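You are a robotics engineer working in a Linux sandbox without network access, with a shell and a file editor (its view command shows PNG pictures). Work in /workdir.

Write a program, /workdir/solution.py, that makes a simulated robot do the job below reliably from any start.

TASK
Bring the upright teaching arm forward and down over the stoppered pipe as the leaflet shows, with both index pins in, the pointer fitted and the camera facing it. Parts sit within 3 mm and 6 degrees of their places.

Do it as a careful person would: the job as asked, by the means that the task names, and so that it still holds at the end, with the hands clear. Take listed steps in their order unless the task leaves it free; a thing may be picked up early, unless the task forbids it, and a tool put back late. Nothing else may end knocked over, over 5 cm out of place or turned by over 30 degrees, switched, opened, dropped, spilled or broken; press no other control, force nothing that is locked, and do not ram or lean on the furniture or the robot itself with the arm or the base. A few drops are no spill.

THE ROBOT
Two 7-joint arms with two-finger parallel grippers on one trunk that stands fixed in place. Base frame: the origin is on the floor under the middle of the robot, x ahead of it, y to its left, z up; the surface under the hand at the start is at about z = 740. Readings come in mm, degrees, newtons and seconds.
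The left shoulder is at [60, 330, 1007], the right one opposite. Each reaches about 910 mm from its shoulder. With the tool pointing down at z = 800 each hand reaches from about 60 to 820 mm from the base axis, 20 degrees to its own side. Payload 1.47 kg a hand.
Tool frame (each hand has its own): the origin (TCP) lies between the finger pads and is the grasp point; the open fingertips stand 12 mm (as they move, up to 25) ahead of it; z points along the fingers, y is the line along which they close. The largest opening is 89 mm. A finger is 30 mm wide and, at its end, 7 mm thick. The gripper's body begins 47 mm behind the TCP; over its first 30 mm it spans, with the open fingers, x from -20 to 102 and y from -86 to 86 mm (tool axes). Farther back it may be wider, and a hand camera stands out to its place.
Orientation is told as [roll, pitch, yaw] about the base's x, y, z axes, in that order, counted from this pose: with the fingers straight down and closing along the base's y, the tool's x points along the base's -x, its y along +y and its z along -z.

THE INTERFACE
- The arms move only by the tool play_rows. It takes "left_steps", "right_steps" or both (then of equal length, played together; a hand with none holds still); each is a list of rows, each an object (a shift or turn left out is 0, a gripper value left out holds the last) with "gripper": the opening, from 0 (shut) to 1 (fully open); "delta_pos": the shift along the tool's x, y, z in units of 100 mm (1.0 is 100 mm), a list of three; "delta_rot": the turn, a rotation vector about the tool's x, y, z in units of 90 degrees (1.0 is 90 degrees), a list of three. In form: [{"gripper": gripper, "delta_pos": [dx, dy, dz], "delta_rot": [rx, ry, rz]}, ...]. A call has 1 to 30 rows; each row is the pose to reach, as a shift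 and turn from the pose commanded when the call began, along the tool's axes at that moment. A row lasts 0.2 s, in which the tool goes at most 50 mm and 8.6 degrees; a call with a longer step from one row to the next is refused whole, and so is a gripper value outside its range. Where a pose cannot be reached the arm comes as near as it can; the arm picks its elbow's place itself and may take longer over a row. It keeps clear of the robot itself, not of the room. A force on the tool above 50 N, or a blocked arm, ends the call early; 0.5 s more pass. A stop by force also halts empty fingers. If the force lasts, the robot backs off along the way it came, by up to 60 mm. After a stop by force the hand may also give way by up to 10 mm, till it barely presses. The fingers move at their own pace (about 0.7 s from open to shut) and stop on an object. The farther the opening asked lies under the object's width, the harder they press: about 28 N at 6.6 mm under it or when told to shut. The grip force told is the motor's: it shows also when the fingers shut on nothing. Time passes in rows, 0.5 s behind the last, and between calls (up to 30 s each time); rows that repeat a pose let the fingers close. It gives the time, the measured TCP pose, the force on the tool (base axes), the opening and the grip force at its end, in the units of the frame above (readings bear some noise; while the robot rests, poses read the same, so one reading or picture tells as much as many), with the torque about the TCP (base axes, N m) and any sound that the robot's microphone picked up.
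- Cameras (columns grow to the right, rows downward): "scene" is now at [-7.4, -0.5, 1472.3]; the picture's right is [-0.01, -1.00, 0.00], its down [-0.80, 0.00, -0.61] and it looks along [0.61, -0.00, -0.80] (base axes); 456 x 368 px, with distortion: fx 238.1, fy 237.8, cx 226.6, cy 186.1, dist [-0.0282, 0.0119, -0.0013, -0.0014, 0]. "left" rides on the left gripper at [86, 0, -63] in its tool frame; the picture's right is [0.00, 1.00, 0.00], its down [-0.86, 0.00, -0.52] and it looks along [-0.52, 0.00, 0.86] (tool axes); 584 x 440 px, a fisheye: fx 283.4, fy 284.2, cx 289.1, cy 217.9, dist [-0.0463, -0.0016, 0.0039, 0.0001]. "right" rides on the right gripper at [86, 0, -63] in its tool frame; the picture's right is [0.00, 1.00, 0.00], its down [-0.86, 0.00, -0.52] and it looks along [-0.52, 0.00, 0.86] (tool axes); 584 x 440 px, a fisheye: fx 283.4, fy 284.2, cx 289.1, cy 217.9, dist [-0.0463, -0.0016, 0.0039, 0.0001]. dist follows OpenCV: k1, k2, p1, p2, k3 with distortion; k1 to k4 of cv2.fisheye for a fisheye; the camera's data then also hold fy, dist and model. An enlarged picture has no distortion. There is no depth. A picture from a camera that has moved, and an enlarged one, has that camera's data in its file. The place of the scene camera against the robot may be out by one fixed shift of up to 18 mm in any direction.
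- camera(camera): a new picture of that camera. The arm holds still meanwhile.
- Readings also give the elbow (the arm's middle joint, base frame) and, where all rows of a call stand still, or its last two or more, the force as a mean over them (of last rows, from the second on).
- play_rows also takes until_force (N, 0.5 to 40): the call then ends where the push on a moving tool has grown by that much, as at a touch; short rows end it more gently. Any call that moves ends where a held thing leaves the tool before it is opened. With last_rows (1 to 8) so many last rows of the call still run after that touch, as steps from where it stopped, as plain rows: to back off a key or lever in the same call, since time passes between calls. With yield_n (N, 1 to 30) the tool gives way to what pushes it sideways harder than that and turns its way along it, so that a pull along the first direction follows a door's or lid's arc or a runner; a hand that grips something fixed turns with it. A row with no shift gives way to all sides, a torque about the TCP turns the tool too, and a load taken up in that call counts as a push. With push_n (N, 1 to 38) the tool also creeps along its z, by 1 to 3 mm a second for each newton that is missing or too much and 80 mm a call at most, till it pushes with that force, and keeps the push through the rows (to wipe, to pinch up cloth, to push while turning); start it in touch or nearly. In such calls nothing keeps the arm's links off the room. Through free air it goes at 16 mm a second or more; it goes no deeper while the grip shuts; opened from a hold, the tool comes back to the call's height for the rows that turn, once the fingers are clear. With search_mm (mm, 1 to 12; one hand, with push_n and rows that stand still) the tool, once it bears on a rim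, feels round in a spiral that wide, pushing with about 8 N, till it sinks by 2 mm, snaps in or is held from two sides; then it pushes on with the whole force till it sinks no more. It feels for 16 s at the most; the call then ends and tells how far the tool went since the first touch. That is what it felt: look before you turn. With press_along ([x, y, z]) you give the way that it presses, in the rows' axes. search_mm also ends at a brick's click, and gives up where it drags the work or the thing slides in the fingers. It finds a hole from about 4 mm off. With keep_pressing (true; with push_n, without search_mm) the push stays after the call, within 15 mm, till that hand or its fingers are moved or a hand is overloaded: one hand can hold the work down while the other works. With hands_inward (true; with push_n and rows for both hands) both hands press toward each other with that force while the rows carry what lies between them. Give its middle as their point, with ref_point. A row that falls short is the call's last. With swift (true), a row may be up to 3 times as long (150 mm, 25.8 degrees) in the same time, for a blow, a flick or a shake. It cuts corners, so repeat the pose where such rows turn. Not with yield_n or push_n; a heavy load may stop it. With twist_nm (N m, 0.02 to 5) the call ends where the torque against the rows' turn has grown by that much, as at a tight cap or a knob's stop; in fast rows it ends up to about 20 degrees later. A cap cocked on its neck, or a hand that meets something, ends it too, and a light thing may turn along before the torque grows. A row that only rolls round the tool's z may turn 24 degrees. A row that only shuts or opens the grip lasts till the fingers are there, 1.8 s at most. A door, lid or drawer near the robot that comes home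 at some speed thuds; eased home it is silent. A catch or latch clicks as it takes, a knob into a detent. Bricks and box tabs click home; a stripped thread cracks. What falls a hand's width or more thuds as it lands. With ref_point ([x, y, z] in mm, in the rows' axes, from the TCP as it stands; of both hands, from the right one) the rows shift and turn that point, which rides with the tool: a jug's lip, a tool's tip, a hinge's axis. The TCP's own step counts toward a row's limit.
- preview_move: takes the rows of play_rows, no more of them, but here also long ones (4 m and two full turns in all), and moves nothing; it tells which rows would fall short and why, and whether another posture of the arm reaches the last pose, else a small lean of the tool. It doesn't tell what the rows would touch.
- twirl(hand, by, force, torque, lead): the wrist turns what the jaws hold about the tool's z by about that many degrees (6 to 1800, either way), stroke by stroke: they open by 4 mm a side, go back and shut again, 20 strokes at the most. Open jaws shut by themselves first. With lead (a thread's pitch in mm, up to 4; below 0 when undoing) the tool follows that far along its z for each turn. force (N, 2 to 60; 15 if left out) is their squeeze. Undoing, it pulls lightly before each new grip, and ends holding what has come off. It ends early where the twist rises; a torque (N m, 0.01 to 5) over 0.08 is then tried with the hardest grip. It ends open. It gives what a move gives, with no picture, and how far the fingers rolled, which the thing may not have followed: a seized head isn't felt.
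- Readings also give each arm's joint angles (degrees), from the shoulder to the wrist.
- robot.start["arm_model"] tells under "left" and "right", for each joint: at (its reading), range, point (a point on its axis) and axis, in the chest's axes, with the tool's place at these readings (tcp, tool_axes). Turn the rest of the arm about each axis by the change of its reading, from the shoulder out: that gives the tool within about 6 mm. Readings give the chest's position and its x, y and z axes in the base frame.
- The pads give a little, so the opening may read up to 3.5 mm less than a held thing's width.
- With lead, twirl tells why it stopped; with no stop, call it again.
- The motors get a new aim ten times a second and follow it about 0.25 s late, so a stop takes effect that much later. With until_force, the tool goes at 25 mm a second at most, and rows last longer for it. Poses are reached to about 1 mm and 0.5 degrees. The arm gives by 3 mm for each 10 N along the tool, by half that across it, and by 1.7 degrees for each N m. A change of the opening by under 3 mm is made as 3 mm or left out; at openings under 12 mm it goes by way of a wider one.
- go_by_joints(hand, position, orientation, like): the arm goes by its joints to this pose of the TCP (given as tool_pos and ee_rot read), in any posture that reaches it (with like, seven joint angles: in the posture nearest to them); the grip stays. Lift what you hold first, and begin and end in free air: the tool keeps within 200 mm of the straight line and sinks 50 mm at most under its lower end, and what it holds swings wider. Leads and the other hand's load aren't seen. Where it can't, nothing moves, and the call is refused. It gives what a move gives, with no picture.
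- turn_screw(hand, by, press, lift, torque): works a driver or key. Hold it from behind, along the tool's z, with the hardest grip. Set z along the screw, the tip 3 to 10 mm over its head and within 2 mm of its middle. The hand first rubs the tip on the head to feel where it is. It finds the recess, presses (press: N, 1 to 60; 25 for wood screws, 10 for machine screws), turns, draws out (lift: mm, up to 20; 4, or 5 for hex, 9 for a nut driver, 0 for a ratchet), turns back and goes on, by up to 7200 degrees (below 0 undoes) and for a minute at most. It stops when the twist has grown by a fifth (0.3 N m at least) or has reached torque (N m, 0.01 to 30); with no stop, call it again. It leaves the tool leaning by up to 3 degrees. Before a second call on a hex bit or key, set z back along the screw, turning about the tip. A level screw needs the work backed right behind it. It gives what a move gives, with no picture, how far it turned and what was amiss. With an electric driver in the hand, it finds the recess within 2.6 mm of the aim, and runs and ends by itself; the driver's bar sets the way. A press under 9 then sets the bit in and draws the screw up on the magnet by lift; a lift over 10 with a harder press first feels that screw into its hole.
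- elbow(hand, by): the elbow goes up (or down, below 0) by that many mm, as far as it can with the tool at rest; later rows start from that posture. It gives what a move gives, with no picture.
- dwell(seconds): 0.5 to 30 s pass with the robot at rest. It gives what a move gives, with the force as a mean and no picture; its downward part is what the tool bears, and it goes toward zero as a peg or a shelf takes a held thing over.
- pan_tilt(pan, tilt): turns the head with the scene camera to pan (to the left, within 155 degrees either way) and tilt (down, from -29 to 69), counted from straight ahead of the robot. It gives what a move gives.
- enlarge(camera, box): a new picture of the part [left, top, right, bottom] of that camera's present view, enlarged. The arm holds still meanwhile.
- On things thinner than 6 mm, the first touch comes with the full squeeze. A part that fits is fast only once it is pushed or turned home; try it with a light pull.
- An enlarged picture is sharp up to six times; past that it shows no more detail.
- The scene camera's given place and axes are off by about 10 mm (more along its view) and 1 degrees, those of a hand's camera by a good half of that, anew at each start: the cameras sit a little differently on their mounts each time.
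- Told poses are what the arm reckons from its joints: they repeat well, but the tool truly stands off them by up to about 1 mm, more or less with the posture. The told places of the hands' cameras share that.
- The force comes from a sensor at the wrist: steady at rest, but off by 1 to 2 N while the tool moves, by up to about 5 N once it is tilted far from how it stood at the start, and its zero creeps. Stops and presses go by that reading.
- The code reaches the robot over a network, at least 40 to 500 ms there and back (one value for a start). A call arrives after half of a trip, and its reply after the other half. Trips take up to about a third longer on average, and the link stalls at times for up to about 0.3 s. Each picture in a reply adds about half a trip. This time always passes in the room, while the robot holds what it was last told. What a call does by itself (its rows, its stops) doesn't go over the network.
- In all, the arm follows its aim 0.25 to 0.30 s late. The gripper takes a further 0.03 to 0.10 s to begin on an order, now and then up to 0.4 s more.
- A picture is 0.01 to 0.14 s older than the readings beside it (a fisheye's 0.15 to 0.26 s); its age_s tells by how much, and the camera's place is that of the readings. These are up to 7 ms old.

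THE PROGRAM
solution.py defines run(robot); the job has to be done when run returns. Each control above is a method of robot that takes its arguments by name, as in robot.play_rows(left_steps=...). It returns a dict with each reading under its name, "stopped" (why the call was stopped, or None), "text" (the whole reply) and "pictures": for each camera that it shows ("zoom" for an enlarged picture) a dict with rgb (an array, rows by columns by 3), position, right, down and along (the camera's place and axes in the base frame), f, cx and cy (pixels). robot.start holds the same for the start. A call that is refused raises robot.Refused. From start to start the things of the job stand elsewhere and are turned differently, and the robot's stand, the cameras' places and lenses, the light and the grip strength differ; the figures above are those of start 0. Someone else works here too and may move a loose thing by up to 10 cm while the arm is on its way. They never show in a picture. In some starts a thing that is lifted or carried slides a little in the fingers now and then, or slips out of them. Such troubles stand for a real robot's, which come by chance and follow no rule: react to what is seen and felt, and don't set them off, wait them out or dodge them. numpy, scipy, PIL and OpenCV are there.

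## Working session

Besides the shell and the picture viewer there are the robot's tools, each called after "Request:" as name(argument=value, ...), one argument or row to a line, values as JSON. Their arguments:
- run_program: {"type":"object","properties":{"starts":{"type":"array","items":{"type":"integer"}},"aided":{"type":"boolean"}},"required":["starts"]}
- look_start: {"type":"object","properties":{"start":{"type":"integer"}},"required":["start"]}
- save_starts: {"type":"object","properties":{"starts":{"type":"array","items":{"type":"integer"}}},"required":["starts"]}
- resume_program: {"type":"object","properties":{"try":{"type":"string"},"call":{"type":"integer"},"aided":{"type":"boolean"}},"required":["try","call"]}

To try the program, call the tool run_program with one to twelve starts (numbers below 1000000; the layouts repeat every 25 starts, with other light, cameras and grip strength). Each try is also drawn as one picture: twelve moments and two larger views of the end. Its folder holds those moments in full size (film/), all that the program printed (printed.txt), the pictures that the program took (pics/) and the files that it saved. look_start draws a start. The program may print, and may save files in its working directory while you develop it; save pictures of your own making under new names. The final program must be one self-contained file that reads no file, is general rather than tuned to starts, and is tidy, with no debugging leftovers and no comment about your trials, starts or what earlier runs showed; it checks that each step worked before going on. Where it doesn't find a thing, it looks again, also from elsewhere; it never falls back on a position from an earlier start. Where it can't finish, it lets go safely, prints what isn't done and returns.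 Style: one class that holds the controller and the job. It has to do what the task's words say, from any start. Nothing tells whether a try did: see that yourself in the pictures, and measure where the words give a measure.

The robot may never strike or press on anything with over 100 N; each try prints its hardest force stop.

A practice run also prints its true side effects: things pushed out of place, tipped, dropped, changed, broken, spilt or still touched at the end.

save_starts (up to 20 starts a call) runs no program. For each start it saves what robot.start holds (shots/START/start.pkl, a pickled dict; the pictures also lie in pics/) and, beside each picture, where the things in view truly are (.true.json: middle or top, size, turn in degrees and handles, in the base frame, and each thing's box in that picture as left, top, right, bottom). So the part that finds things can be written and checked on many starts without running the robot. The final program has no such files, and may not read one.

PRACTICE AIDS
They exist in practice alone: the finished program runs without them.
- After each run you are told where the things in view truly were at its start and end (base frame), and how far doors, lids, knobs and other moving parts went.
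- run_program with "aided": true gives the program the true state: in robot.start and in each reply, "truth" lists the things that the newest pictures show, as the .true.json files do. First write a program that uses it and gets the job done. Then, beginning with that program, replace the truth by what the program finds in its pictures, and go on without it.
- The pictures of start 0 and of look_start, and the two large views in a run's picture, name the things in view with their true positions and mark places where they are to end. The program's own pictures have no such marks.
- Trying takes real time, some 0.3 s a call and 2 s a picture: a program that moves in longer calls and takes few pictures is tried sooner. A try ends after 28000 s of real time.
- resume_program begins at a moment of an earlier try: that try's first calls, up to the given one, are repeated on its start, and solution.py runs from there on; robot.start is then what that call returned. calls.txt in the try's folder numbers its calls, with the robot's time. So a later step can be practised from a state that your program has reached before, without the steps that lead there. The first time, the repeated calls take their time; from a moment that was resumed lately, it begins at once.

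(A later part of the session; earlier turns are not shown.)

View /workdir/m.png

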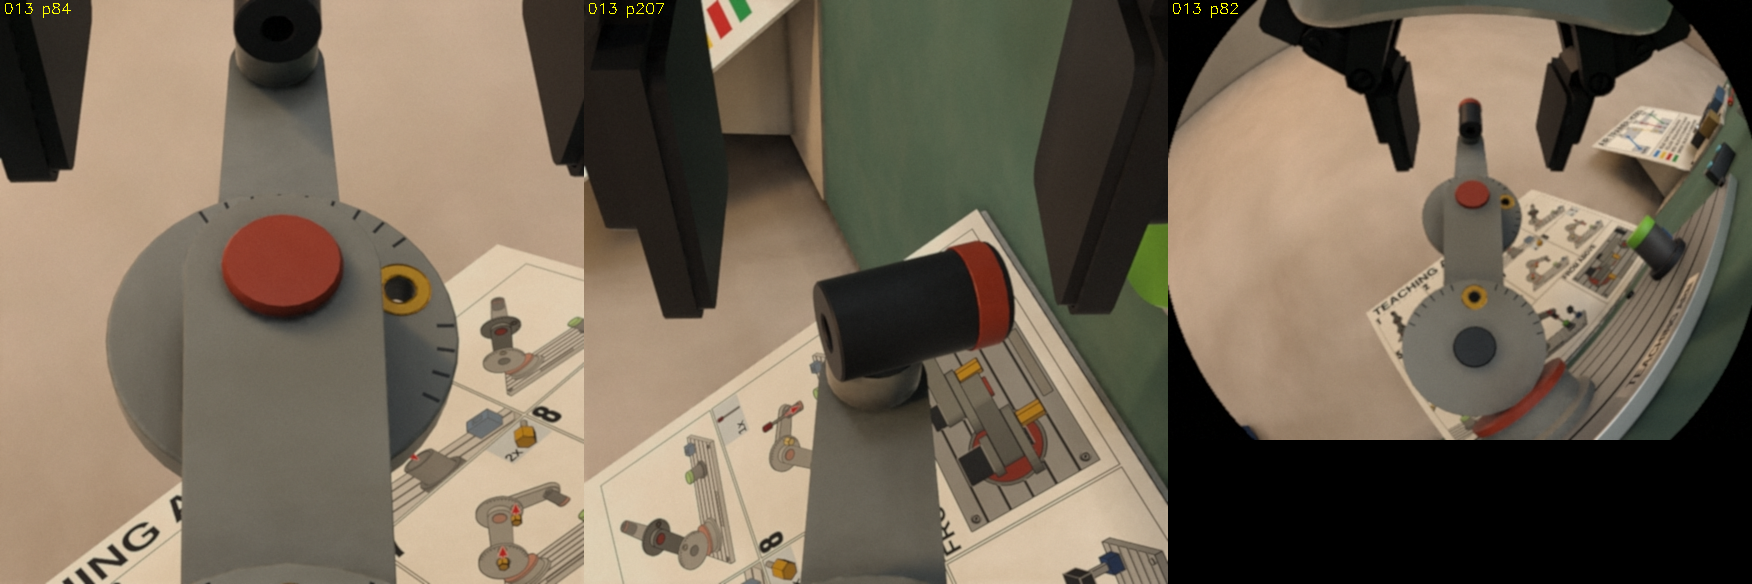

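```bash
cd /workdir && ls && wc -l src/*.py && cat src/a_head.py src/b_models.py
```

```text
build.sh
dev
m.png
m2.png
mont.py
pics
runs
shots
solution.py
src
start0
tr.py
  144 src/a_head.py
  161 src/b_models.py
  196 src/c_vision.py
  235 src/d_motion.py
  254 src/e_seeing.py
  416 src/f_job.py
 1406 total
"""Sets up the teaching arm as its leaflet shows.

Order of work: pipe, stopper, upper arm, forearm, wrist, two index pins, pointer, mast camera.
Things are found by fitting their outlines to the hand cameras' pictures, and every route is
played through on a model of the arm before it is driven. Lengths are mm, angles degrees.
"""
from functools import lru_cache
from itertools import product

import cv2
import numpy as np
from numpy.linalg import inv, norm
from scipy.optimize import least_squares
from scipy.spatial import ConvexHull
from scipy.spatial.transform import Rotation

# ---------------------------------------------------------------------------------- geometry

X, Y, Z = EYE = np.eye(3)


def turn(axis, angle):
    """Rotation matrix about a unit axis."""
    x, y, z = axis
    k = np.array([[0, -z, y], [z, 0, -x], [-y, x, 0]])
    a = np.radians(angle)
    return EYE + np.sin(a) * k + (1 - np.cos(a)) * k @ k


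def pose(place=(0, 0, 0), axes=EYE):
    """4 x 4 transform."""
    t = np.eye(4)
    t[:3, :3], t[:3, 3] = axes, place
    return t


def nudge(six):
    """Transform of a shift and a rotation vector."""
    angle = norm(six[3:6])
    return pose(six[:3], turn(six[3:6] / angle, angle) if angle else EYE)


def apply(t, points):
    return np.asarray(points, float) @ t[:3, :3].T + t[:3, 3]


def unit(vector):
    return vector / norm(vector)


def angle_between(a, b):
    return np.degrees(np.arccos(np.clip(a @ b, -1, 1)))


def apart(a, b):
    """Distance and angle between two poses."""
    cosine = (np.trace(a[:3, :3].T @ b[:3, :3]) - 1) / 2
    return norm(a[:3, 3] - b[:3, 3]), np.degrees(np.arccos(np.clip(cosine, -1, 1)))


def sweep(a, b, step=40.0, long_way=False):
    """Evenly spaced poses from a (left out) to b, rolling either way round the tool's z."""
    change = a[:3, :3].T @ b[:3, :3]
    quat = Rotation.from_matrix(change).as_quat()
    roll = (2 * np.degrees(np.arctan2(quat[2], quat[3])) + 180) % 360 - 180
    lean = Rotation.from_matrix(change @ turn(Z, -roll)).as_rotvec(degrees=True)
    if long_way:
        roll -= np.copysign(360, roll)
    shift = b[:3, 3] - a[:3, 3]
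    count = int(max(norm(shift) / step, np.hypot(roll, norm(lean)) / 8)) + 1
    return [pose(a[:3, 3] + s * shift, a[:3, :3] @ nudge(np.r_[0, 0, 0, s * lean])[:3, :3] @ turn(Z, s * roll))
            for s in np.arange(1, count + 1) / count]


def box(xs, ys, zs):
    return np.array(list(product(xs, ys, zs)), float)


def drum(radius, ends, axis=2, at=(0, 0), sides=20):
    """Corners of a prism along a coordinate axis; with one end, of a flat disc."""
    a = np.arange(sides) * 2 * np.pi / sides
    rims = [np.insert(np.c_[at[0] + r * np.cos(a), at[1] + r * np.sin(a)], axis, end, axis=1)
            for r, end in zip(np.broadcast_to(radius, len(ends)), ends)]
    return np.vstack(rims)


def chamfered(radius, low, high, cut, sides=20):
    """Corners of a prism along z with its rims cut."""
    return drum((radius - cut, radius, radius, radius - cut), (low, low + cut, high - cut, high), sides=sides)


def moved(t, shapes):
    """A shape is the corners of a convex body and its colour; one with no colour only hides."""
    return [(apply(t, corners), colour) for corners, colour in shapes]


def solid(corners):
    """Face planes and bounds of a convex body; None for a flat one."""
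    if len(corners) < 6 or np.linalg.svd(corners - corners.mean(0), compute_uv=False)[2] < 1e-6:
        return None
    return np.unique(ConvexHull(corners).equations.round(5), axis=0), corners.min(0), corners.max(0)


def solids(shapes):
    return [body for body in (solid(corners) for corners, _ in shapes) if body]


def skin(corners, gap):
    """Points spread over the faces of an eight-cornered body."""
    cell = corners.reshape(2, 2, 2, 3)
    counts = [int(norm(np.diff(cell, axis=k), axis=-1).max() / gap) + 2 for k in range(3)]
    grid = box(*(np.linspace(0, 1, n) for n in counts))
    grid = grid[((grid == 0) | (grid == 1)).any(1)]
    u, v, w = (np.c_[1 - share, share] for share in grid.T)
    return np.einsum('ni,nj,nk,ijkc->nc', u, v, w, cell)


def clearance(points, bodies, most=40.0):
    """Least distance from the points to the bodies, counted up to a limit."""
    points = points.reshape(-1, 3)
    first, last = points.min(0), points.max(0)
    for faces, low, high in bodies:
        if (first < high + most).all() and (last > low - most).all():
            near = points[((points > low - most) & (points < high + most)).all(1)]
            if len(near):
                most = max(0, min(most, (near @ faces[:, :3].T + faces[:, 3]).max(1).min()))
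    return most


def hidden(origin, points, body, margin=0.5, short=4.0):
    """Which of the points lie behind a body, seen from the origin."""
    faces, low, high = body
    lengths = norm(points - origin, axis=1)
    rays = (points - origin) / lengths[:, None]
    middle = (low + high) / 2 - origin
    near = middle @ middle - (rays @ middle) ** 2 < (norm(high - low) / 2 + margin) ** 2
    slope = rays[near] @ faces[:, :3].T
    cut = (margin - faces[:, :3] @ origin - faces[:, 3]) / np.where(abs(slope) < 1e-9, 1e-9, slope)
    enter = np.where(slope <= -1e-9, cut, 0).max(1, initial=0)
    leave = np.where(slope > -1e-9, cut, np.inf).min(1, initial=np.inf)
    near[near] = enter < np.minimum(leave, lengths[near] - short)
    return near


# ------------------------------------------------------------------------------------ models

HANDS = ('left', 'right')
DOWN = np.diag([-1.0, 1.0, -1.0])  # tool axes with the fingers straight down
WIDEST = 88.9
PARKED = {'left': pose((320, 350, 1080), DOWN), 'right': pose((320, -390, 1080), DOWN)}
EASY_JOINTS = [60, -45, -60, 125, -30, 85, -110]
TABLE = 740.0

# The kit's frame has its origin on the table under the shoulder, and x along the joints' axes.
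ANGLES = np.array([40.0, 70.0, 70.0])
KIT_PLAY = (1.2, 1.2, 1.2, 0, 0, 0, 0.6, 0.8, 1.5)  # how far a close look may move the kit and its joints
JOINTS = ('upper arm', 'forearm', 'wrist')
PLATE, RING, SOCKET = 12.0, (0.0, -164.7), (45.0, -215.0)
ON_PLATE = ((-70, -240), (70, 60))
BENCH = ((-420, -560), (290, 470))
SHOULDER_HOLE = pose((-22, 0, 82), turn(X, 40)) @ pose((0, 0, 30))
ELBOW_HOLE = pose((11, 0, 110), turn(X, 70)) @ pose((0, 0, 30))
BUSHING = [(drum(7.5, (-0.6,), 0), 'yellow'), (drum(3.7, (-0.7,), 0), 'dark')]
BASE = [
    (box((-70, 70), (-240, 60), (0, PLATE)), None),
    (box((-69.8, 69.8), (-239, 60), (PLATE,)), 'warm'),
    *((box((x - 1.5, x + 1.5), (-240, 60), (12.1,)), 'dark') for x in (-50, -25, 0, 25, 50)),
    *((drum(5, (PLATE, 15.5), at=at, sides=12), 'dark')
      for at in ((-60, 50), (-60, -230), (60, 50), (60, -150))),
    (drum(22, (PLATE, 19.8), at=RING), 'dark'),
    (box((-11.9, 11.9), (-11.9, 11.9), (PLATE, 29.7)) + (*SOCKET, 0), 'blue'),
    (box((-5.5, 5.5), (-5.5, 5.5), (29.9,)) + (*SOCKET, 0), 'dark'),
    (drum(42, (PLATE, 17)), None), (drum(36, (17, 36)), None), (drum(36.2, (36, 41)), 'red'),
    (drum(41.2, (-22, -12), 0, (0, 82), 24), 'plain'), (drum(11.9, (-25.4, -22), 0, (0, 82)), 'dark'),
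    (drum(26, (12, 22), 0, (0, 82)), None), (drum(19, (22, 56), 0, (0, 82)), None),
    *moved(SHOULDER_HOLE, BUSHING)]
LINKS = [
    [(np.vstack([drum(20, (-12, 11), 0), drum(20, (-12, 11), 0, (0, 110))]), 'plain'),
     (drum(12.9, (-14.2, -12), 0, (0, 110)), 'red'), (drum(41, (11.1, 21), 0, (0, 110), 24), 'plain'),
     *moved(ELBOW_HOLE, BUSHING)],
    [(np.vstack([drum(18, (22, 42), 0), drum(14, (22, 42), 0, (0, 100))]), 'plain'),
     (drum(15, (42, 56), 0), None), (drum(11, (10, 22), 0, (0, 100)), None)],
    [(drum(11.9, (-11.8, 29.7)), 'dark'), (drum(12.2, (24, 29)), 'red'), (drum(4.5, (-12,)), 'dark')]]
LEAFLET = [(np.vstack([box((-8, 170), (-220, 220), (0,)), box((140, 170), (-220, 220), (270,))]), None)]
HOLDER = [(box((-22, 22), (-21, 89), (0, 28)), 'plain')]
FURNITURE = [(box(*sides), None) for sides in (
    ((-460, 400), (-1200, 500), (-100, -6)),  # bench top
    ((330, 500), (-1200, 900), (0, 900)),  # wall
    ((-350, 400), (490, 900), (-100, 350)),  # tool chest
    ((-200, 400), (-1200, -580), (0, 70)), ((100, 400), (-1200, -570), (0, 330)))]  # air trainer
HEAD_MAST = [(box((-150, 40), (-70, 70), (600, 1550)), None)]

CAMERA_HEAD = np.vstack([box(*np.outer((24, 11, 10) - 1.8 * (1 - axis), (-1, 1))) for axis in EYE])

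# A part's frame has its origin at the end that goes in first, and z from there to where it is
# gripped. body: its coloured shape; grip: how far along z, and how far the fingertips reach past
# that; rests: (pitch, roll, odds) as it may stand or lie.
PARTS = {
    'pipe': dict(
        shapes=[(chamfered(16, 0, 36, 0.4), 'grey'), (drum(12.5, (36.1,)), 'dark'), (drum(12.5, (-0.1,)), 'dark')],
        body=0, width=31, grip=(23, 9), rests=[(0, 0, 1), (90, 0, 0.85)], hand='left'),
    'stopper': dict(
        shapes=[(drum((10.5, 11.5), (0, 8)), 'lime'), (chamfered(16, 8, 17, 0.5), 'lime')],
        body=1, width=32, grip=(12.5, 4), rests=[(0, 0, 1), (180, 0, 0.88), (60, 0, 0.85)], hand='left'),
    'pin': dict(
        shapes=[(drum((1.2, 2.9, 2.9), (0, 3, 28)), 'plain'), (chamfered(9.5, 28, 56, 1, 6), 'yellow')],
        body=1, width=18, grip=(55, 7), rests=[(90, 0, 1)], hand='left'),
    'pointer': dict(
        shapes=[(drum((0.5, 3.9, 3.9), (0, 8, 83)), 'plain'), (chamfered(9, 83, 105, 1.4), 'red')],
        body=1, width=18, grip=(94, 8.5), rests=[(0, 0, 1), (84, 0, 0.9)], hand='right'),
    'camera': dict(
        shapes=[(box((-4.9, 4.9), (-4.9, 4.9), (0, 50)), 'plain'), (CAMERA_HEAD + 60 * Z, 'dark'),
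                *((drum(5.5, (11, 12.8), 1, (x, 60), 12), 'cyan') for x in (-13, 13))],
        body=1, width=48, grip=(60, 9), rests=[(0, 0, 1), (90, 0, 1), (90, 180, 0.9), (69, 90, 0.85), (69, 270, 0.85)],
        hand='right')}
# What is fitted: its kind, and how deep it goes into its seat.
SEATS = {'pipe': ('pipe', 8), 'stopper': ('stopper', 8), 'shoulder pin': ('pin', 28),
         'elbow pin': ('pin', 28), 'pointer': ('pointer', 83), 'camera': ('camera', 18)}


def levelled(kit):
    """A pose set down flat on the table."""
    return pose((*kit[:2, 3], TABLE), turn(Z, np.degrees(np.arctan2(kit[1, 0], kit[0, 0]))))


def link_frames(kit, angles):
    frames = [kit]
    for length, angle in zip((82, 110, 100), angles):
        frames.append(frames[-1] @ pose((0, 0, length), turn(X, angle)))
    return frames[1:]


def kit_shapes(kit, angles):
    frames = [kit] + link_frames(kit, angles)
    return [shape for t, shapes in zip(frames, [BASE] + LINKS) for shape in moved(t, shapes)]


def seat_of(name, kit, angles):
    """Where a part belongs."""
    upper, _, wrist = link_frames(kit, angles)
    inward = pose((28, 0, 0), turn(Y, -90))
    return {'pipe': kit @ pose((*RING, PLATE)), 'stopper': kit @ pose((*RING, PLATE + 28)),
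            'shoulder pin': kit @ SHOULDER_HOLE @ inward, 'elbow pin': upper @ ELBOW_HOLE @ inward,
            'pointer': wrist @ pose((0, 0, 71), turn(X, 180)),
            'camera': kit @ pose((*SOCKET, PLATE))}[name]


def fingertip(opening):
    """How far the fingertips stand ahead of the TCP."""
    return np.interp(opening, [0, 13, 27, 45, 67, 89], [25, 25.5, 25.4, 23.8, 19.8, 12.5])


def hand_shapes(opening):
    """Gripper body and fingers in the tool's frame."""
    tip, half = fingertip(opening), opening / 2
    bodies = [box((-22, 33), (-54, 54), (-150, -44))]
    link = box((-15, 15), (half / 2, half * 0.8 + 54), (tip - 62, tip - 40))
    link[1::2, 1] = np.tile([half, half + 16], 2)
    finger = (box((-15, 15), (half, half + 7.5), (tip - 48, tip)),
              box((-15, 15), (half, half + 14), (tip - 50, tip - 10)),
              link, box((-15, 15), (half / 2, half * 0.8 + 54), (-85, tip - 62)))
    bodies += [corners * (1, side, 1) for side in (1, -1) for corners in finger]
    return [(corners, None) for corners in bodies]


@lru_cache(maxsize=None)
def hand_points(opening, gap):
    """Points on the gripper and its camera."""
    body, *fingers = (corners for corners, _ in hand_shapes(opening))
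    camera = box((72, 114), (-17, 17), (-100, -58)), box((30, 80), (-10, 10), (-150, -90))
    return np.vstack([skin(corners, gap) for corners in fingers]
                     + [skin(corners, max(gap, 14)) for corners in (body, *camera)])


def resting(kind, pitch, roll):
    """A part's pose as it lies on a level top, with its body over the origin."""
    part = PARTS[kind]
    t = pose(axes=turn(X, pitch) @ turn(Z, roll))
    corners = [corners for corners, _ in moved(t, part['shapes'])]
    t[:2, 3] = -corners[part['body']].mean(0)[:2]
    t[2, 3] = -np.vstack(corners)[:, 2].min() + (4 if (kind, pitch) == ('pointer', 0) else 0)
    return t


def middle_of(kind, place):
    return apply(place, PARTS[kind]['shapes'][PARTS[kind]['body']][0].mean(0))


def grasp_of(kind, place, across, tilt, back):
    """Tool pose that closes along a level line on a resting part, leaning about that line."""
    part = PARTS[kind]
    axes = turn(across, tilt) @ np.c_[np.cross(Z, across), across, -Z]
    along, inset = part['grip']
    tip = fingertip(part['width'])
    tool = pose(apply(place, (0, 0, along + back)), axes) @ pose((9 * axes[2, 0], 0, inset - tip))
    floor = min(corners[:, 2].min() for corners, _ in moved(place, part['shapes']))
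    sunk = floor + 1.5 - apply(tool, [(-15, 0, tip), (15, 0, tip)])[:, 2].min()
    return tool @ pose((0, 0, max(sunk, 0) / axes[2, 2]))


def within(points, bounds):
    flat = np.asarray(points)[..., :2]
    return ((flat > bounds[0]) & (flat < bounds[1])).all(-1)
```

```bash
cd /workdir && cat src/f_job.py
```

```text
    # ------------------------------------------------------------------------ picking things up

    def find(self, kind):
        """The place of a loose part, looking round the bench for it if none is known."""
        spots = [(x, y) for y in (-170, 60, -400, 290) for x in (-200, 60)]
        looks = [(hand, (x, y, 0), heading, 20, 400) for headings in ((5, -5), (70, -70)) for x, y in spots
                 for hand, heading in zip(HANDS, headings) if (y > -100) == (hand == 'left')]
        looks.sort(key=lambda look: look[0] != self.hand)
        for look in [None] + looks:
            if any(old[1] == kind for old in self.loose):
                break
            self.use(look[0] if look else self.hand)
            if look is None or self.look_from(*look[1:]):
                self.survey(self.snap())
        found = [old for old in self.loose if old[1] == kind]
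        if not found:
            raise RuntimeError(f'the {kind} was not found')
        return max(found, key=lambda old: old[0])[2]

    def grasps(self, kind, place, start, bodies):
        """(across, tilt, back, opening) of the grasps that have room, the handiest first."""
        upright, options = abs(place[2, 2]) > 0.9, []
        if kind == 'camera':
            lines = [min(place[:3, :2].T, key=lambda line: abs(line[2]) - 0.3 * (line @ place[:3, 0]))]
        elif upright:
            lines = [turn(Z, yaw) @ Y for yaw in range(0, 180, 15)]
        else:
            lines = [np.cross(Z, place[:3, 2])]
        tilts = (0, 15, -15) if upright or kind == 'pin' else (20, -20, 40, -40, 0)
        for line, sign, tilt, back in product(lines, (1, -1), tilts, (0,) if upright else (0, 6)):
            across = sign * unit(line * (1, 1, 0))
            grasp = grasp_of(kind, place, across, tilt, back)
            for opening in PARTS[kind]['width'] + np.array([22, 11]):
                room = self.leeway([grasp, grasp @ pose((0, 0, -30)), grasp @ pose((0, 0, -65))], opening, bodies)
                if room > 4:
                    cost = (4 * max(12 - room, 0) - opening + back + apart(start, grasp)[1] / 10
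                            + (abs(tilt) * 2 if upright else 0))
                    options.append((cost, (across, tilt, back, opening)))
                    if room >= 12:
                        break
        return [grasp for _, grasp in sorted(options, key=lambda option: option[0])]

    def plan_pick(self, name, place):
        """A hand, a grasp and a path to it; if it can be, one from which the part goes into its seat."""
        kind = SEATS[name][0]
        first = PARTS[kind]['hand']
        for direct, hand in product((True, False), (first, HANDS[first == 'left'])):
            start, joints, bodies = self.aim[hand], self.joints(hand), self.obstacles(hand, place)
            around, tries = self.obstacles(hand), 10
            for grasp in self.grasps(kind, place, start, bodies):
                tool = grasp_of(kind, place, *grasp[:3])
                held, lifted = inv(tool) @ place, pose(Z * 55) @ tool
                placings = self.placings(kind, held, lifted, bodies, name if direct else None)
                if not placings or not tries:
                    continue
                tries -= 1
                plan = self.route(hand, joints, start, [tool @ pose((0, 0, -65)), tool, lifted],
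                                  self.hull(max(grasp[3], self.state[hand + '_opening'])), around)
                if plan and self.plan_placing(hand, plan[1], lifted, kind, held, placings, bodies):
                    return hand, grasp, plan[0]
        raise RuntimeError(f'the {kind} lies out of reach')

    def examine(self, kind, place):
        """Takes a close look at a loose part and gives its exact place, or None if it is gone."""
        middle = middle_of(kind, place)
        self.forget(middle)
        pictures = self.zoom((middle, 130))
        found = [guess for picture in pictures for guess in self.detect(picture)
                 if guess[1] == kind and norm(middle_of(kind, guess[2]) - middle) < 30]
        if not found:
            self.survey(self.snap())
            return None
        score, _, place = max(found, key=lambda guess: guess[0])
        spin = 0 if abs(place[2, 2]) > 0.99 and kind != 'camera' else 12
        lean = 1.5 if kind == 'pointer' else 0.5
        thing = kind, place, pose(middle_of(kind, place)), (5, 5, 0.2, lean, lean, spin)
        _, _, (place,), _ = self.refine(pictures, [thing], reaches=(7, 4, 2, 1))
        self.loose.append((score, kind, place))
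        return place

    def fetch(self, name):
        """Finds a part, looks at it again from just above, and picks it up."""
        kind = SEATS[name][0]
        for _ in range(6):
            place = self.find(kind)
            hand, (across, tilt, back, opening), path = self.plan_pick(name, place)
            self.use(hand)
            self.travel(path[-1], opening, path)
            seen = self.examine(kind, place)
            if seen is None or norm(seen[:3, 3] - place[:3, 3]) > 15 or angle_between(seen[:3, 2], place[:3, 2]) > 20:
                continue
            if kind == 'camera' and apart(seen, place)[1] > 20:
                continue
            if kind == 'camera' or abs(seen[2, 2]) < 0.9:
                across = unit((seen[:3, :3] @ place[:3, :3].T @ across) * (1, 1, 0))
            grasp = grasp_of(kind, seen, across, tilt, back)
            hover = grasp @ pose((0, 0, -65))
            if self.leeway([grasp], opening, self.obstacles(hand, seen)) < 2:
                continue
            self.slide(grasp @ pose((0, 0, -45)))
            stopped = self.slide(grasp, 4, until_force=6)
            self.forget(middle_of(kind, seen))
            if stopped or not self.close_on(PARTS[kind]['width']):
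                print(f'Missed the {kind}; looking again.')
                self.set_fingers(opening)
                self.slide(hover)
                self.survey(self.snap())
                continue
            self.kind, self.held = kind, inv(self.tool(hand)) @ seen
            self.shift(Z * 55, 8)
            return
        raise RuntimeError(f'the {kind} could not be picked up')

    # ------------------------------------------------------------------------ putting things in

    def free_spots(self, near, bodies):
        """Spots on the bench in front of the kit with room all round, the handiest first."""
        spots = apply(self.kit, box((-160, -200, -240), range(-380, 200, 40), (0,)))
        rooms = [clearance(spot + Z * 10, [b for b in bodies if b[2][2] > self.kit[2, 3]], 110) for spot in spots]
        return spots[np.argsort(norm((spots - near)[:, :2], axis=1) / 8 - rooms)]

    def placings(self, kind, held, start, bodies, name=None):
        """Poses for a held part that leave the hand room, in its seat or else standing on the bench.

        Each comes with how far short of it the hand has to let go, and with its depth.
        """
        if name:
            seat, depth = seat_of(name, self.kit, self.angles), SEATS[name][1]
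            targets = [seat @ pose(axes=turn(Z, spin)) for spin in range(0, 360, 360 if kind == 'camera' else 15)]
        else:
            rests = [resting(kind, *rest[:2]) for rest in PARTS[kind]['rests'][kind == 'pointer':]]
            rest = next((r for r in rests if (r @ inv(held))[2, 2] < -0.3), rests[0])
            spot, depth = self.free_spots(start[:3, 3], bodies)[0], 0
            targets = [pose(spot, turn(Z, yaw)) @ rest for yaw in range(0, 360, 15)]
        options = []
        for target in targets:
            tool, out = target @ inv(held), target[:3, 2] if name else Z
            if tool[2, 2] > -0.25:
                continue
            for short in (0, 3, 6, 7.5, 9) if name and kind == 'pin' else (0,):
                room = self.leeway([pose(out * d) @ tool for d in (short, short + 25)], PARTS[kind]['width'] + 8, bodies)
                if room > 3:
                    cost = 4 * max(14 - room, 0) + apart(start, tool)[1] / 10 + angle_between(tool[:3, 2], -Z) + short
                    options.append((cost, (target, out, short, depth)))
                    break
        return [placing for _, placing in sorted(options, key=lambda option: option[0])]

    def plan_placing(self, hand, joints, start, kind, held, placings, bodies):
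        """The first placing that the arm can reach, and the path to just before it; or None."""
        points = self.hull(PARTS[kind]['width'], kind, held)
        for placing in placings[:10]:
            target, out, _, depth = placing
            tool = target @ inv(held)
            plan = self.route(hand, joints, start, [pose(out * (depth + 22)) @ tool, tool], points, bodies)
            if plan:
                return placing, plan[0]
        return None

    def carry(self, name=None):
        """Takes the held part to just before its seat, or over a free spot. Gives the placing or None."""
        hand, bodies = self.hand, self.obstacles(self.hand)
        placings = self.placings(self.kind, self.held, self.aim[hand], bodies, name)
        plan = self.plan_placing(hand, self.joints(hand), self.aim[hand], self.kind, self.held, placings, bodies)
        if plan:
            self.travel(plan[1][-1], None, plan[1])
        return plan and plan[0]

    def sight(self, name=None):
        """Measures how the part sits in the fingers and, in the same picture, where its seat is."""
        kind, tool = self.kind, self.tool(self.hand)
        place = tool @ self.held
        frame = pose(middle_of(kind, place), tool[:3, :3])
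        spots = [(frame[:3, 3] + place[:3, 3]) / 2]
        things, kit_spread = [], (0,) * 9
        if name:
            seat = seat_of(name, self.kit, self.angles)
            spots.append(apply(seat, (0, 0, SEATS[name][1])))
            kit_spread = KIT_PLAY
        if name == 'stopper':
            pipe = seat_of('pipe', self.kit, self.angles)
            things = [('pipe', pipe, pipe, (1.5, 1.5, 0.3, 0, 0, 0))]
        pictures = self.zoom((np.mean(spots, axis=0), 80 + norm(spots[0] - spots[-1])))
        roll = 15 if kind == 'pin' else 1
        for spread in ((3, 1.5, 3, roll, 6, 1.5), (0.7, 1.5, 0.5, roll, 1.5, 1)):
            kit, angles, places, shares = self.refine(
                pictures, [(kind, place, frame, spread)] + things, kit_spread, but=[t[0] for t in things])
            if (norm(middle_of(kind, places[0]) - frame[:3, 3]) > 2.5
                    or angle_between(places[0][:3, 2], place[:3, 2]) > 4):
                break
        self.held = inv(tool) @ places[0]
        if name:
            return places[1] @ pose((0, 0, 28)) if things else seat_of(name, kit, angles)

    def let_go(self, out):
        self.held = None
        self.set_fingers(self.opening() + 9)
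        self.shift(out * 20, 8)
        self.shift(out * 30)

    def put_down(self):
        """Stands the held part on a free spot of the bench."""
        placing = self.carry()
        if not placing:
            raise RuntimeError(f'there is nowhere to put the {self.kind}')
        self.sight()
        kind, target = self.kind, placing[0]
        tool = target @ inv(self.held)
        self.slide(pose(Z * 6) @ tool, 6)
        self.slide(pose(Z * -4) @ tool, 0.8, until_force=2.5)
        self.held = None
        self.set_fingers(self.opening() + 5)
        self.set_fingers(self.opening() + 20)
        self.shift(tool[:3, 2] * -65, 10)
        self.loose.append((1, kind, target))

    def insert(self, name, placing):
        """Lines the held part up with its seat, feeds it in and lets go. Gives its pose against the seat."""
        hand, (target, _, short, depth) = self.hand, placing

        def tool_at(gap):
            return seat @ spin @ pose((0, 0, gap)) @ inv(self.held)

        def still_to_go():
            return apply(inv(seat), (self.tool(hand) @ self.held)[:3, 3])[2] - short

        spin = inv(seat_of(name, self.kit, self.angles)) @ target
        seat = self.sight(name)
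        self.slide(tool_at(depth + 12), 8)
        seat = self.sight(name)
        self.slide(tool_at(depth + 9), 3)
        self.slide(tool_at(depth + 3), 2)
        end = tool_at(short + (1.2 if name == 'pointer' else 0.3))
        self.slide(end, 1.5 if depth < 40 else 2.5, until_force=4)
        if still_to_go() > 3.5 and name != 'pointer':
            along = (self.held[:3, :3] @ -Z).tolist()
            self.drive([self.aim[hand]] * 4, push_n=6, search_mm=3, press_along=along)
        if still_to_go() > 3.5:
            self.shift(seat[:3, 2] * (depth + 22 - short - still_to_go()), 5)
            raise RuntimeError(f'the {name} did not go in')
        left_at = inv(seat) @ self.tool(hand) @ self.held
        self.let_go(seat[:3, 2])
        return left_at

    def inspect(self, name, expected):
        """Looks at a part in its seat, if need be from other sides too.

        Gives its pose against the seat, or None if it is not there.
        """
        kind, sign = SEATS[name][0], 1 if self.hand == 'left' else -1
        seat = seat_of(name, self.kit, self.angles)
        middle, pin = middle_of(kind, seat @ expected), kind == 'pin'
        spin = turn(Z, np.degrees(np.arctan2(expected[1, 0], expected[0, 0])))
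        spread = (0.5, 0.5, 4, 3, 3, 20) if pin else (1, 1, 2, 2, 2, 4 * (kind == 'camera'))
        for view in (None, (10 * sign, 50, 200), (45 * sign, 35, 200)):
            if view and not self.look_from(apply(inv(self.kit), middle), *view):
                continue
            pictures, best = self.zoom((middle, 110)), (0.5, None)
            for guess in [expected] + [pose((0, 0, proud), spin) for proud in ((0, 5, 10, 15) if pin else (0, 5))]:
                thing = kind, seat @ guess, seat @ pose((0, 0, SEATS[name][1] - 6)), spread
                kit, angles, (place,), shares = self.refine(pictures, [thing], KIT_PLAY, but=[name])
                best = max(best, (shares[0], inv(seat_of(name, kit, angles)) @ place), key=lambda b: b[0])
                if best[0] > 0.7:
                    break
            if best[1] is not None:
                return best[1]
        return None

    def push_home(self, name, proud):
        """Pushes a part that stands proud the rest of the way with the shut fingers."""
        kind, seat = SEATS[name][0], seat_of(name, self.kit, self.angles)
        rear = apply(seat, (0, 0, PARTS[kind]['shapes'][PARTS[kind]['body']][0][:, 2].max()))
        end = pose(rear, self.kit[:3, :3] @ DOWN) @ pose((15, 0, -19) if kind == 'pin' else (0, 0, -25))
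        out = seat[:3, 2]
        self.travel(pose(out * (proud + 20)) @ end, 0)
        self.slide(pose(out * (proud + 4)) @ end, 6)
        self.slide(pose(out * -1.5) @ end, 1.2, until_force=8)
        self.slide(pose(out * 35) @ end, 8)
        self.set_fingers(45)

    def install(self, name):
        """One go at fitting a part, from wherever it is now."""
        placing = None
        for _ in range(4):
            if self.held is None:
                self.fetch(name)
            placing = self.carry(name)
            if placing:
                break
            self.put_down()
        if not placing:
            raise RuntimeError(f'no grip on the {name} reaches its seat')
        off = self.insert(name, placing)
        self.fitted.append(name)
        off = self.inspect(name, off)
        for _ in range(3):
            if off is not None and off[2, 3] > 1.8:
                self.push_home(name, off[2, 3])
                off = self.inspect(name, off)
        if off is None or norm(off[:3, 3]) > 3 or angle_between(off[:3, 2], Z) > 6:
            self.fitted.remove(name)
            raise RuntimeError(f'the {name} is not in its seat')

    # ------------------------------------------------------------------- setting the kit's joints

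    def measure(self):
        """Reads the kit's joint angles from where the hand is."""
        spots = [(frame[:3, 3], 120) for frame in link_frames(self.kit, self.angles)]
        pictures = [self.snap()] + self.zoom(*spots)
        _, angles, _, shares = self.refine(pictures, kit_spread=(1, 1, 1, 0.1, 0.1, 0.1, 3, 3, 5),
                                           reaches=(8, 5, 3, 1.5, 0.8))
        if shares[0] < 0.35:
            raise RuntimeError("the teaching arm's joints could not be read")
        self.angles = angles

    def swing(self, joint):
        """Takes a link by its sides and turns it to the leaflet's angle."""
        self.use('right')
        hand = self.hand
        wanted = np.where(np.arange(3) <= joint, ANGLES + self.lead * (np.arange(3) == joint), self.angles)
        run_up = wanted - 4 * EYE[joint]  # always ending the same way round makes the lag repeat
        stages = np.vstack([np.linspace(self.angles, run_up, int(abs(run_up - self.angles).max() / 2.5) + 2),
                            np.linspace(run_up, wanted, 3)[1:]])
        depth, radii, width = ((-3, (75,), 40), (32, (64, 58), 31.5), (0, (17,), 24))[joint]
        opening, options = width + 16, []
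        checks = [(a, self.obstacles(hand, angles=a)) for a in np.linspace(self.angles, wanted, 3)]
        for radius, roll, tilt in product(radii, (0, 180), (0, -10, 10, -20, 20)):
            grip = pose((depth, 0, radius), turn(X, roll) @ turn(Y, tilt - 90) @ DOWN) @ pose((0, 0, -17))
            room = min(self.leeway([link_frames(self.kit, a)[joint] @ grip @ pose((0, 0, d)) for d in (0, -50)],
                                   opening, bodies) for a, bodies in checks)
            if room > 3:
                options.append((abs(tilt) + 4 * max(12 - room, 0) + roll / 20, grip))
        for _, grip in sorted(options, key=lambda option: option[0]):
            arc = [link_frames(self.kit, a)[joint] @ grip for a in stages]
            hover, away = arc[0] @ pose((0, 0, -60)), arc[-1] @ pose((0, 0, -95))
            plan = self.route(hand, self.joints(hand), self.aim[hand], [hover, *arc[::3], arc[-1], away],
                              self.hull(max(opening, self.opening())), checks[0][1])
            if plan:
                break
        else:
            raise RuntimeError(f'the {JOINTS[joint]} is out of reach')
        self.travel(hover, opening, plan[0])
        if self.slide(arc[0], 5, until_force=6) or not self.close_on(width):
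            self.set_fingers(opening)
            self.slide(hover)
            self.measure()
            raise RuntimeError(f'the fingers missed the {JOINTS[joint]}')
        stopped = self.drive(arc[1:] + arc[-1:] * 2, until_force=15)
        self.angles = stages[np.argmin([apart(t, self.tool(hand))[1] for t in arc])] if stopped else wanted
        self.set_fingers(width + 6)
        self.set_fingers(opening)
        self.shift(self.aim[hand][:3, 2] * -95)
        self.measure()
        if not stopped:
            self.lead[joint] = np.clip(self.lead[joint] + 0.9 * (ANGLES - self.angles)[joint], -3, 3)

    def true_up(self):
        """Corrects the joints till they stand as the leaflet says."""
        for _ in range(6):
            wrong = np.flatnonzero(abs(self.angles - ANGLES) > (0.6, 0.8, 1.2))
            if not len(wrong):
                return
            self.swing(wrong[-1])
        if (abs(self.angles - ANGLES) > (1, 1.3, 2)).any():
            raise RuntimeError("the teaching arm's joints do not stay at their angles")

    # ------------------------------------------------------------------------------- the job

    def prepare(self):
        for hand in HANDS:
            self.hand = hand
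            self.park()
        self.hand = None
        self.find_kit()
        self.calibrate()

    def persist(self, step, *arguments):
        """Does a step, trying again from what is then seen if it goes wrong."""
        for _ in range(5):
            try:
                return step(*arguments)
            except self.troubles as trouble:
                print(f'Trying again: {trouble}.')
        return step(*arguments)

    def steps(self):
        """The name, the method and the arguments of each step, in the leaflet's order."""
        steps = [('finding the kit', self.prepare)]
        steps += [(name, self.install, name) for name in ('pipe', 'stopper')]
        steps += [(name, self.swing, joint) for joint, name in enumerate(JOINTS)]
        steps += [('joint angles', self.true_up)]
        steps += [(name, self.install, name) for name in ('shoulder pin', 'elbow pin', 'pointer', 'camera')]
        return steps

    def work(self):
        steps = self.steps()
        try:
            while steps:
                self.persist(*steps[0][1:])
                steps.pop(0)
            print('The teaching arm is set up.')
        except self.troubles as trouble:
            print(f'Giving up: {trouble}. Not done: {", ".join(step[0] for step in steps)}.')
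        self.stand_back()

    def stand_back(self):
        """Puts down what is still held and takes the hand clear."""
        try:
            if self.held is not None:
                self.put_down()
            self.park()
        except self.troubles as trouble:
            print(f'The hand could not be taken clear: {trouble}.')


def run(robot):
    TeachingArmJob(robot).work()
```

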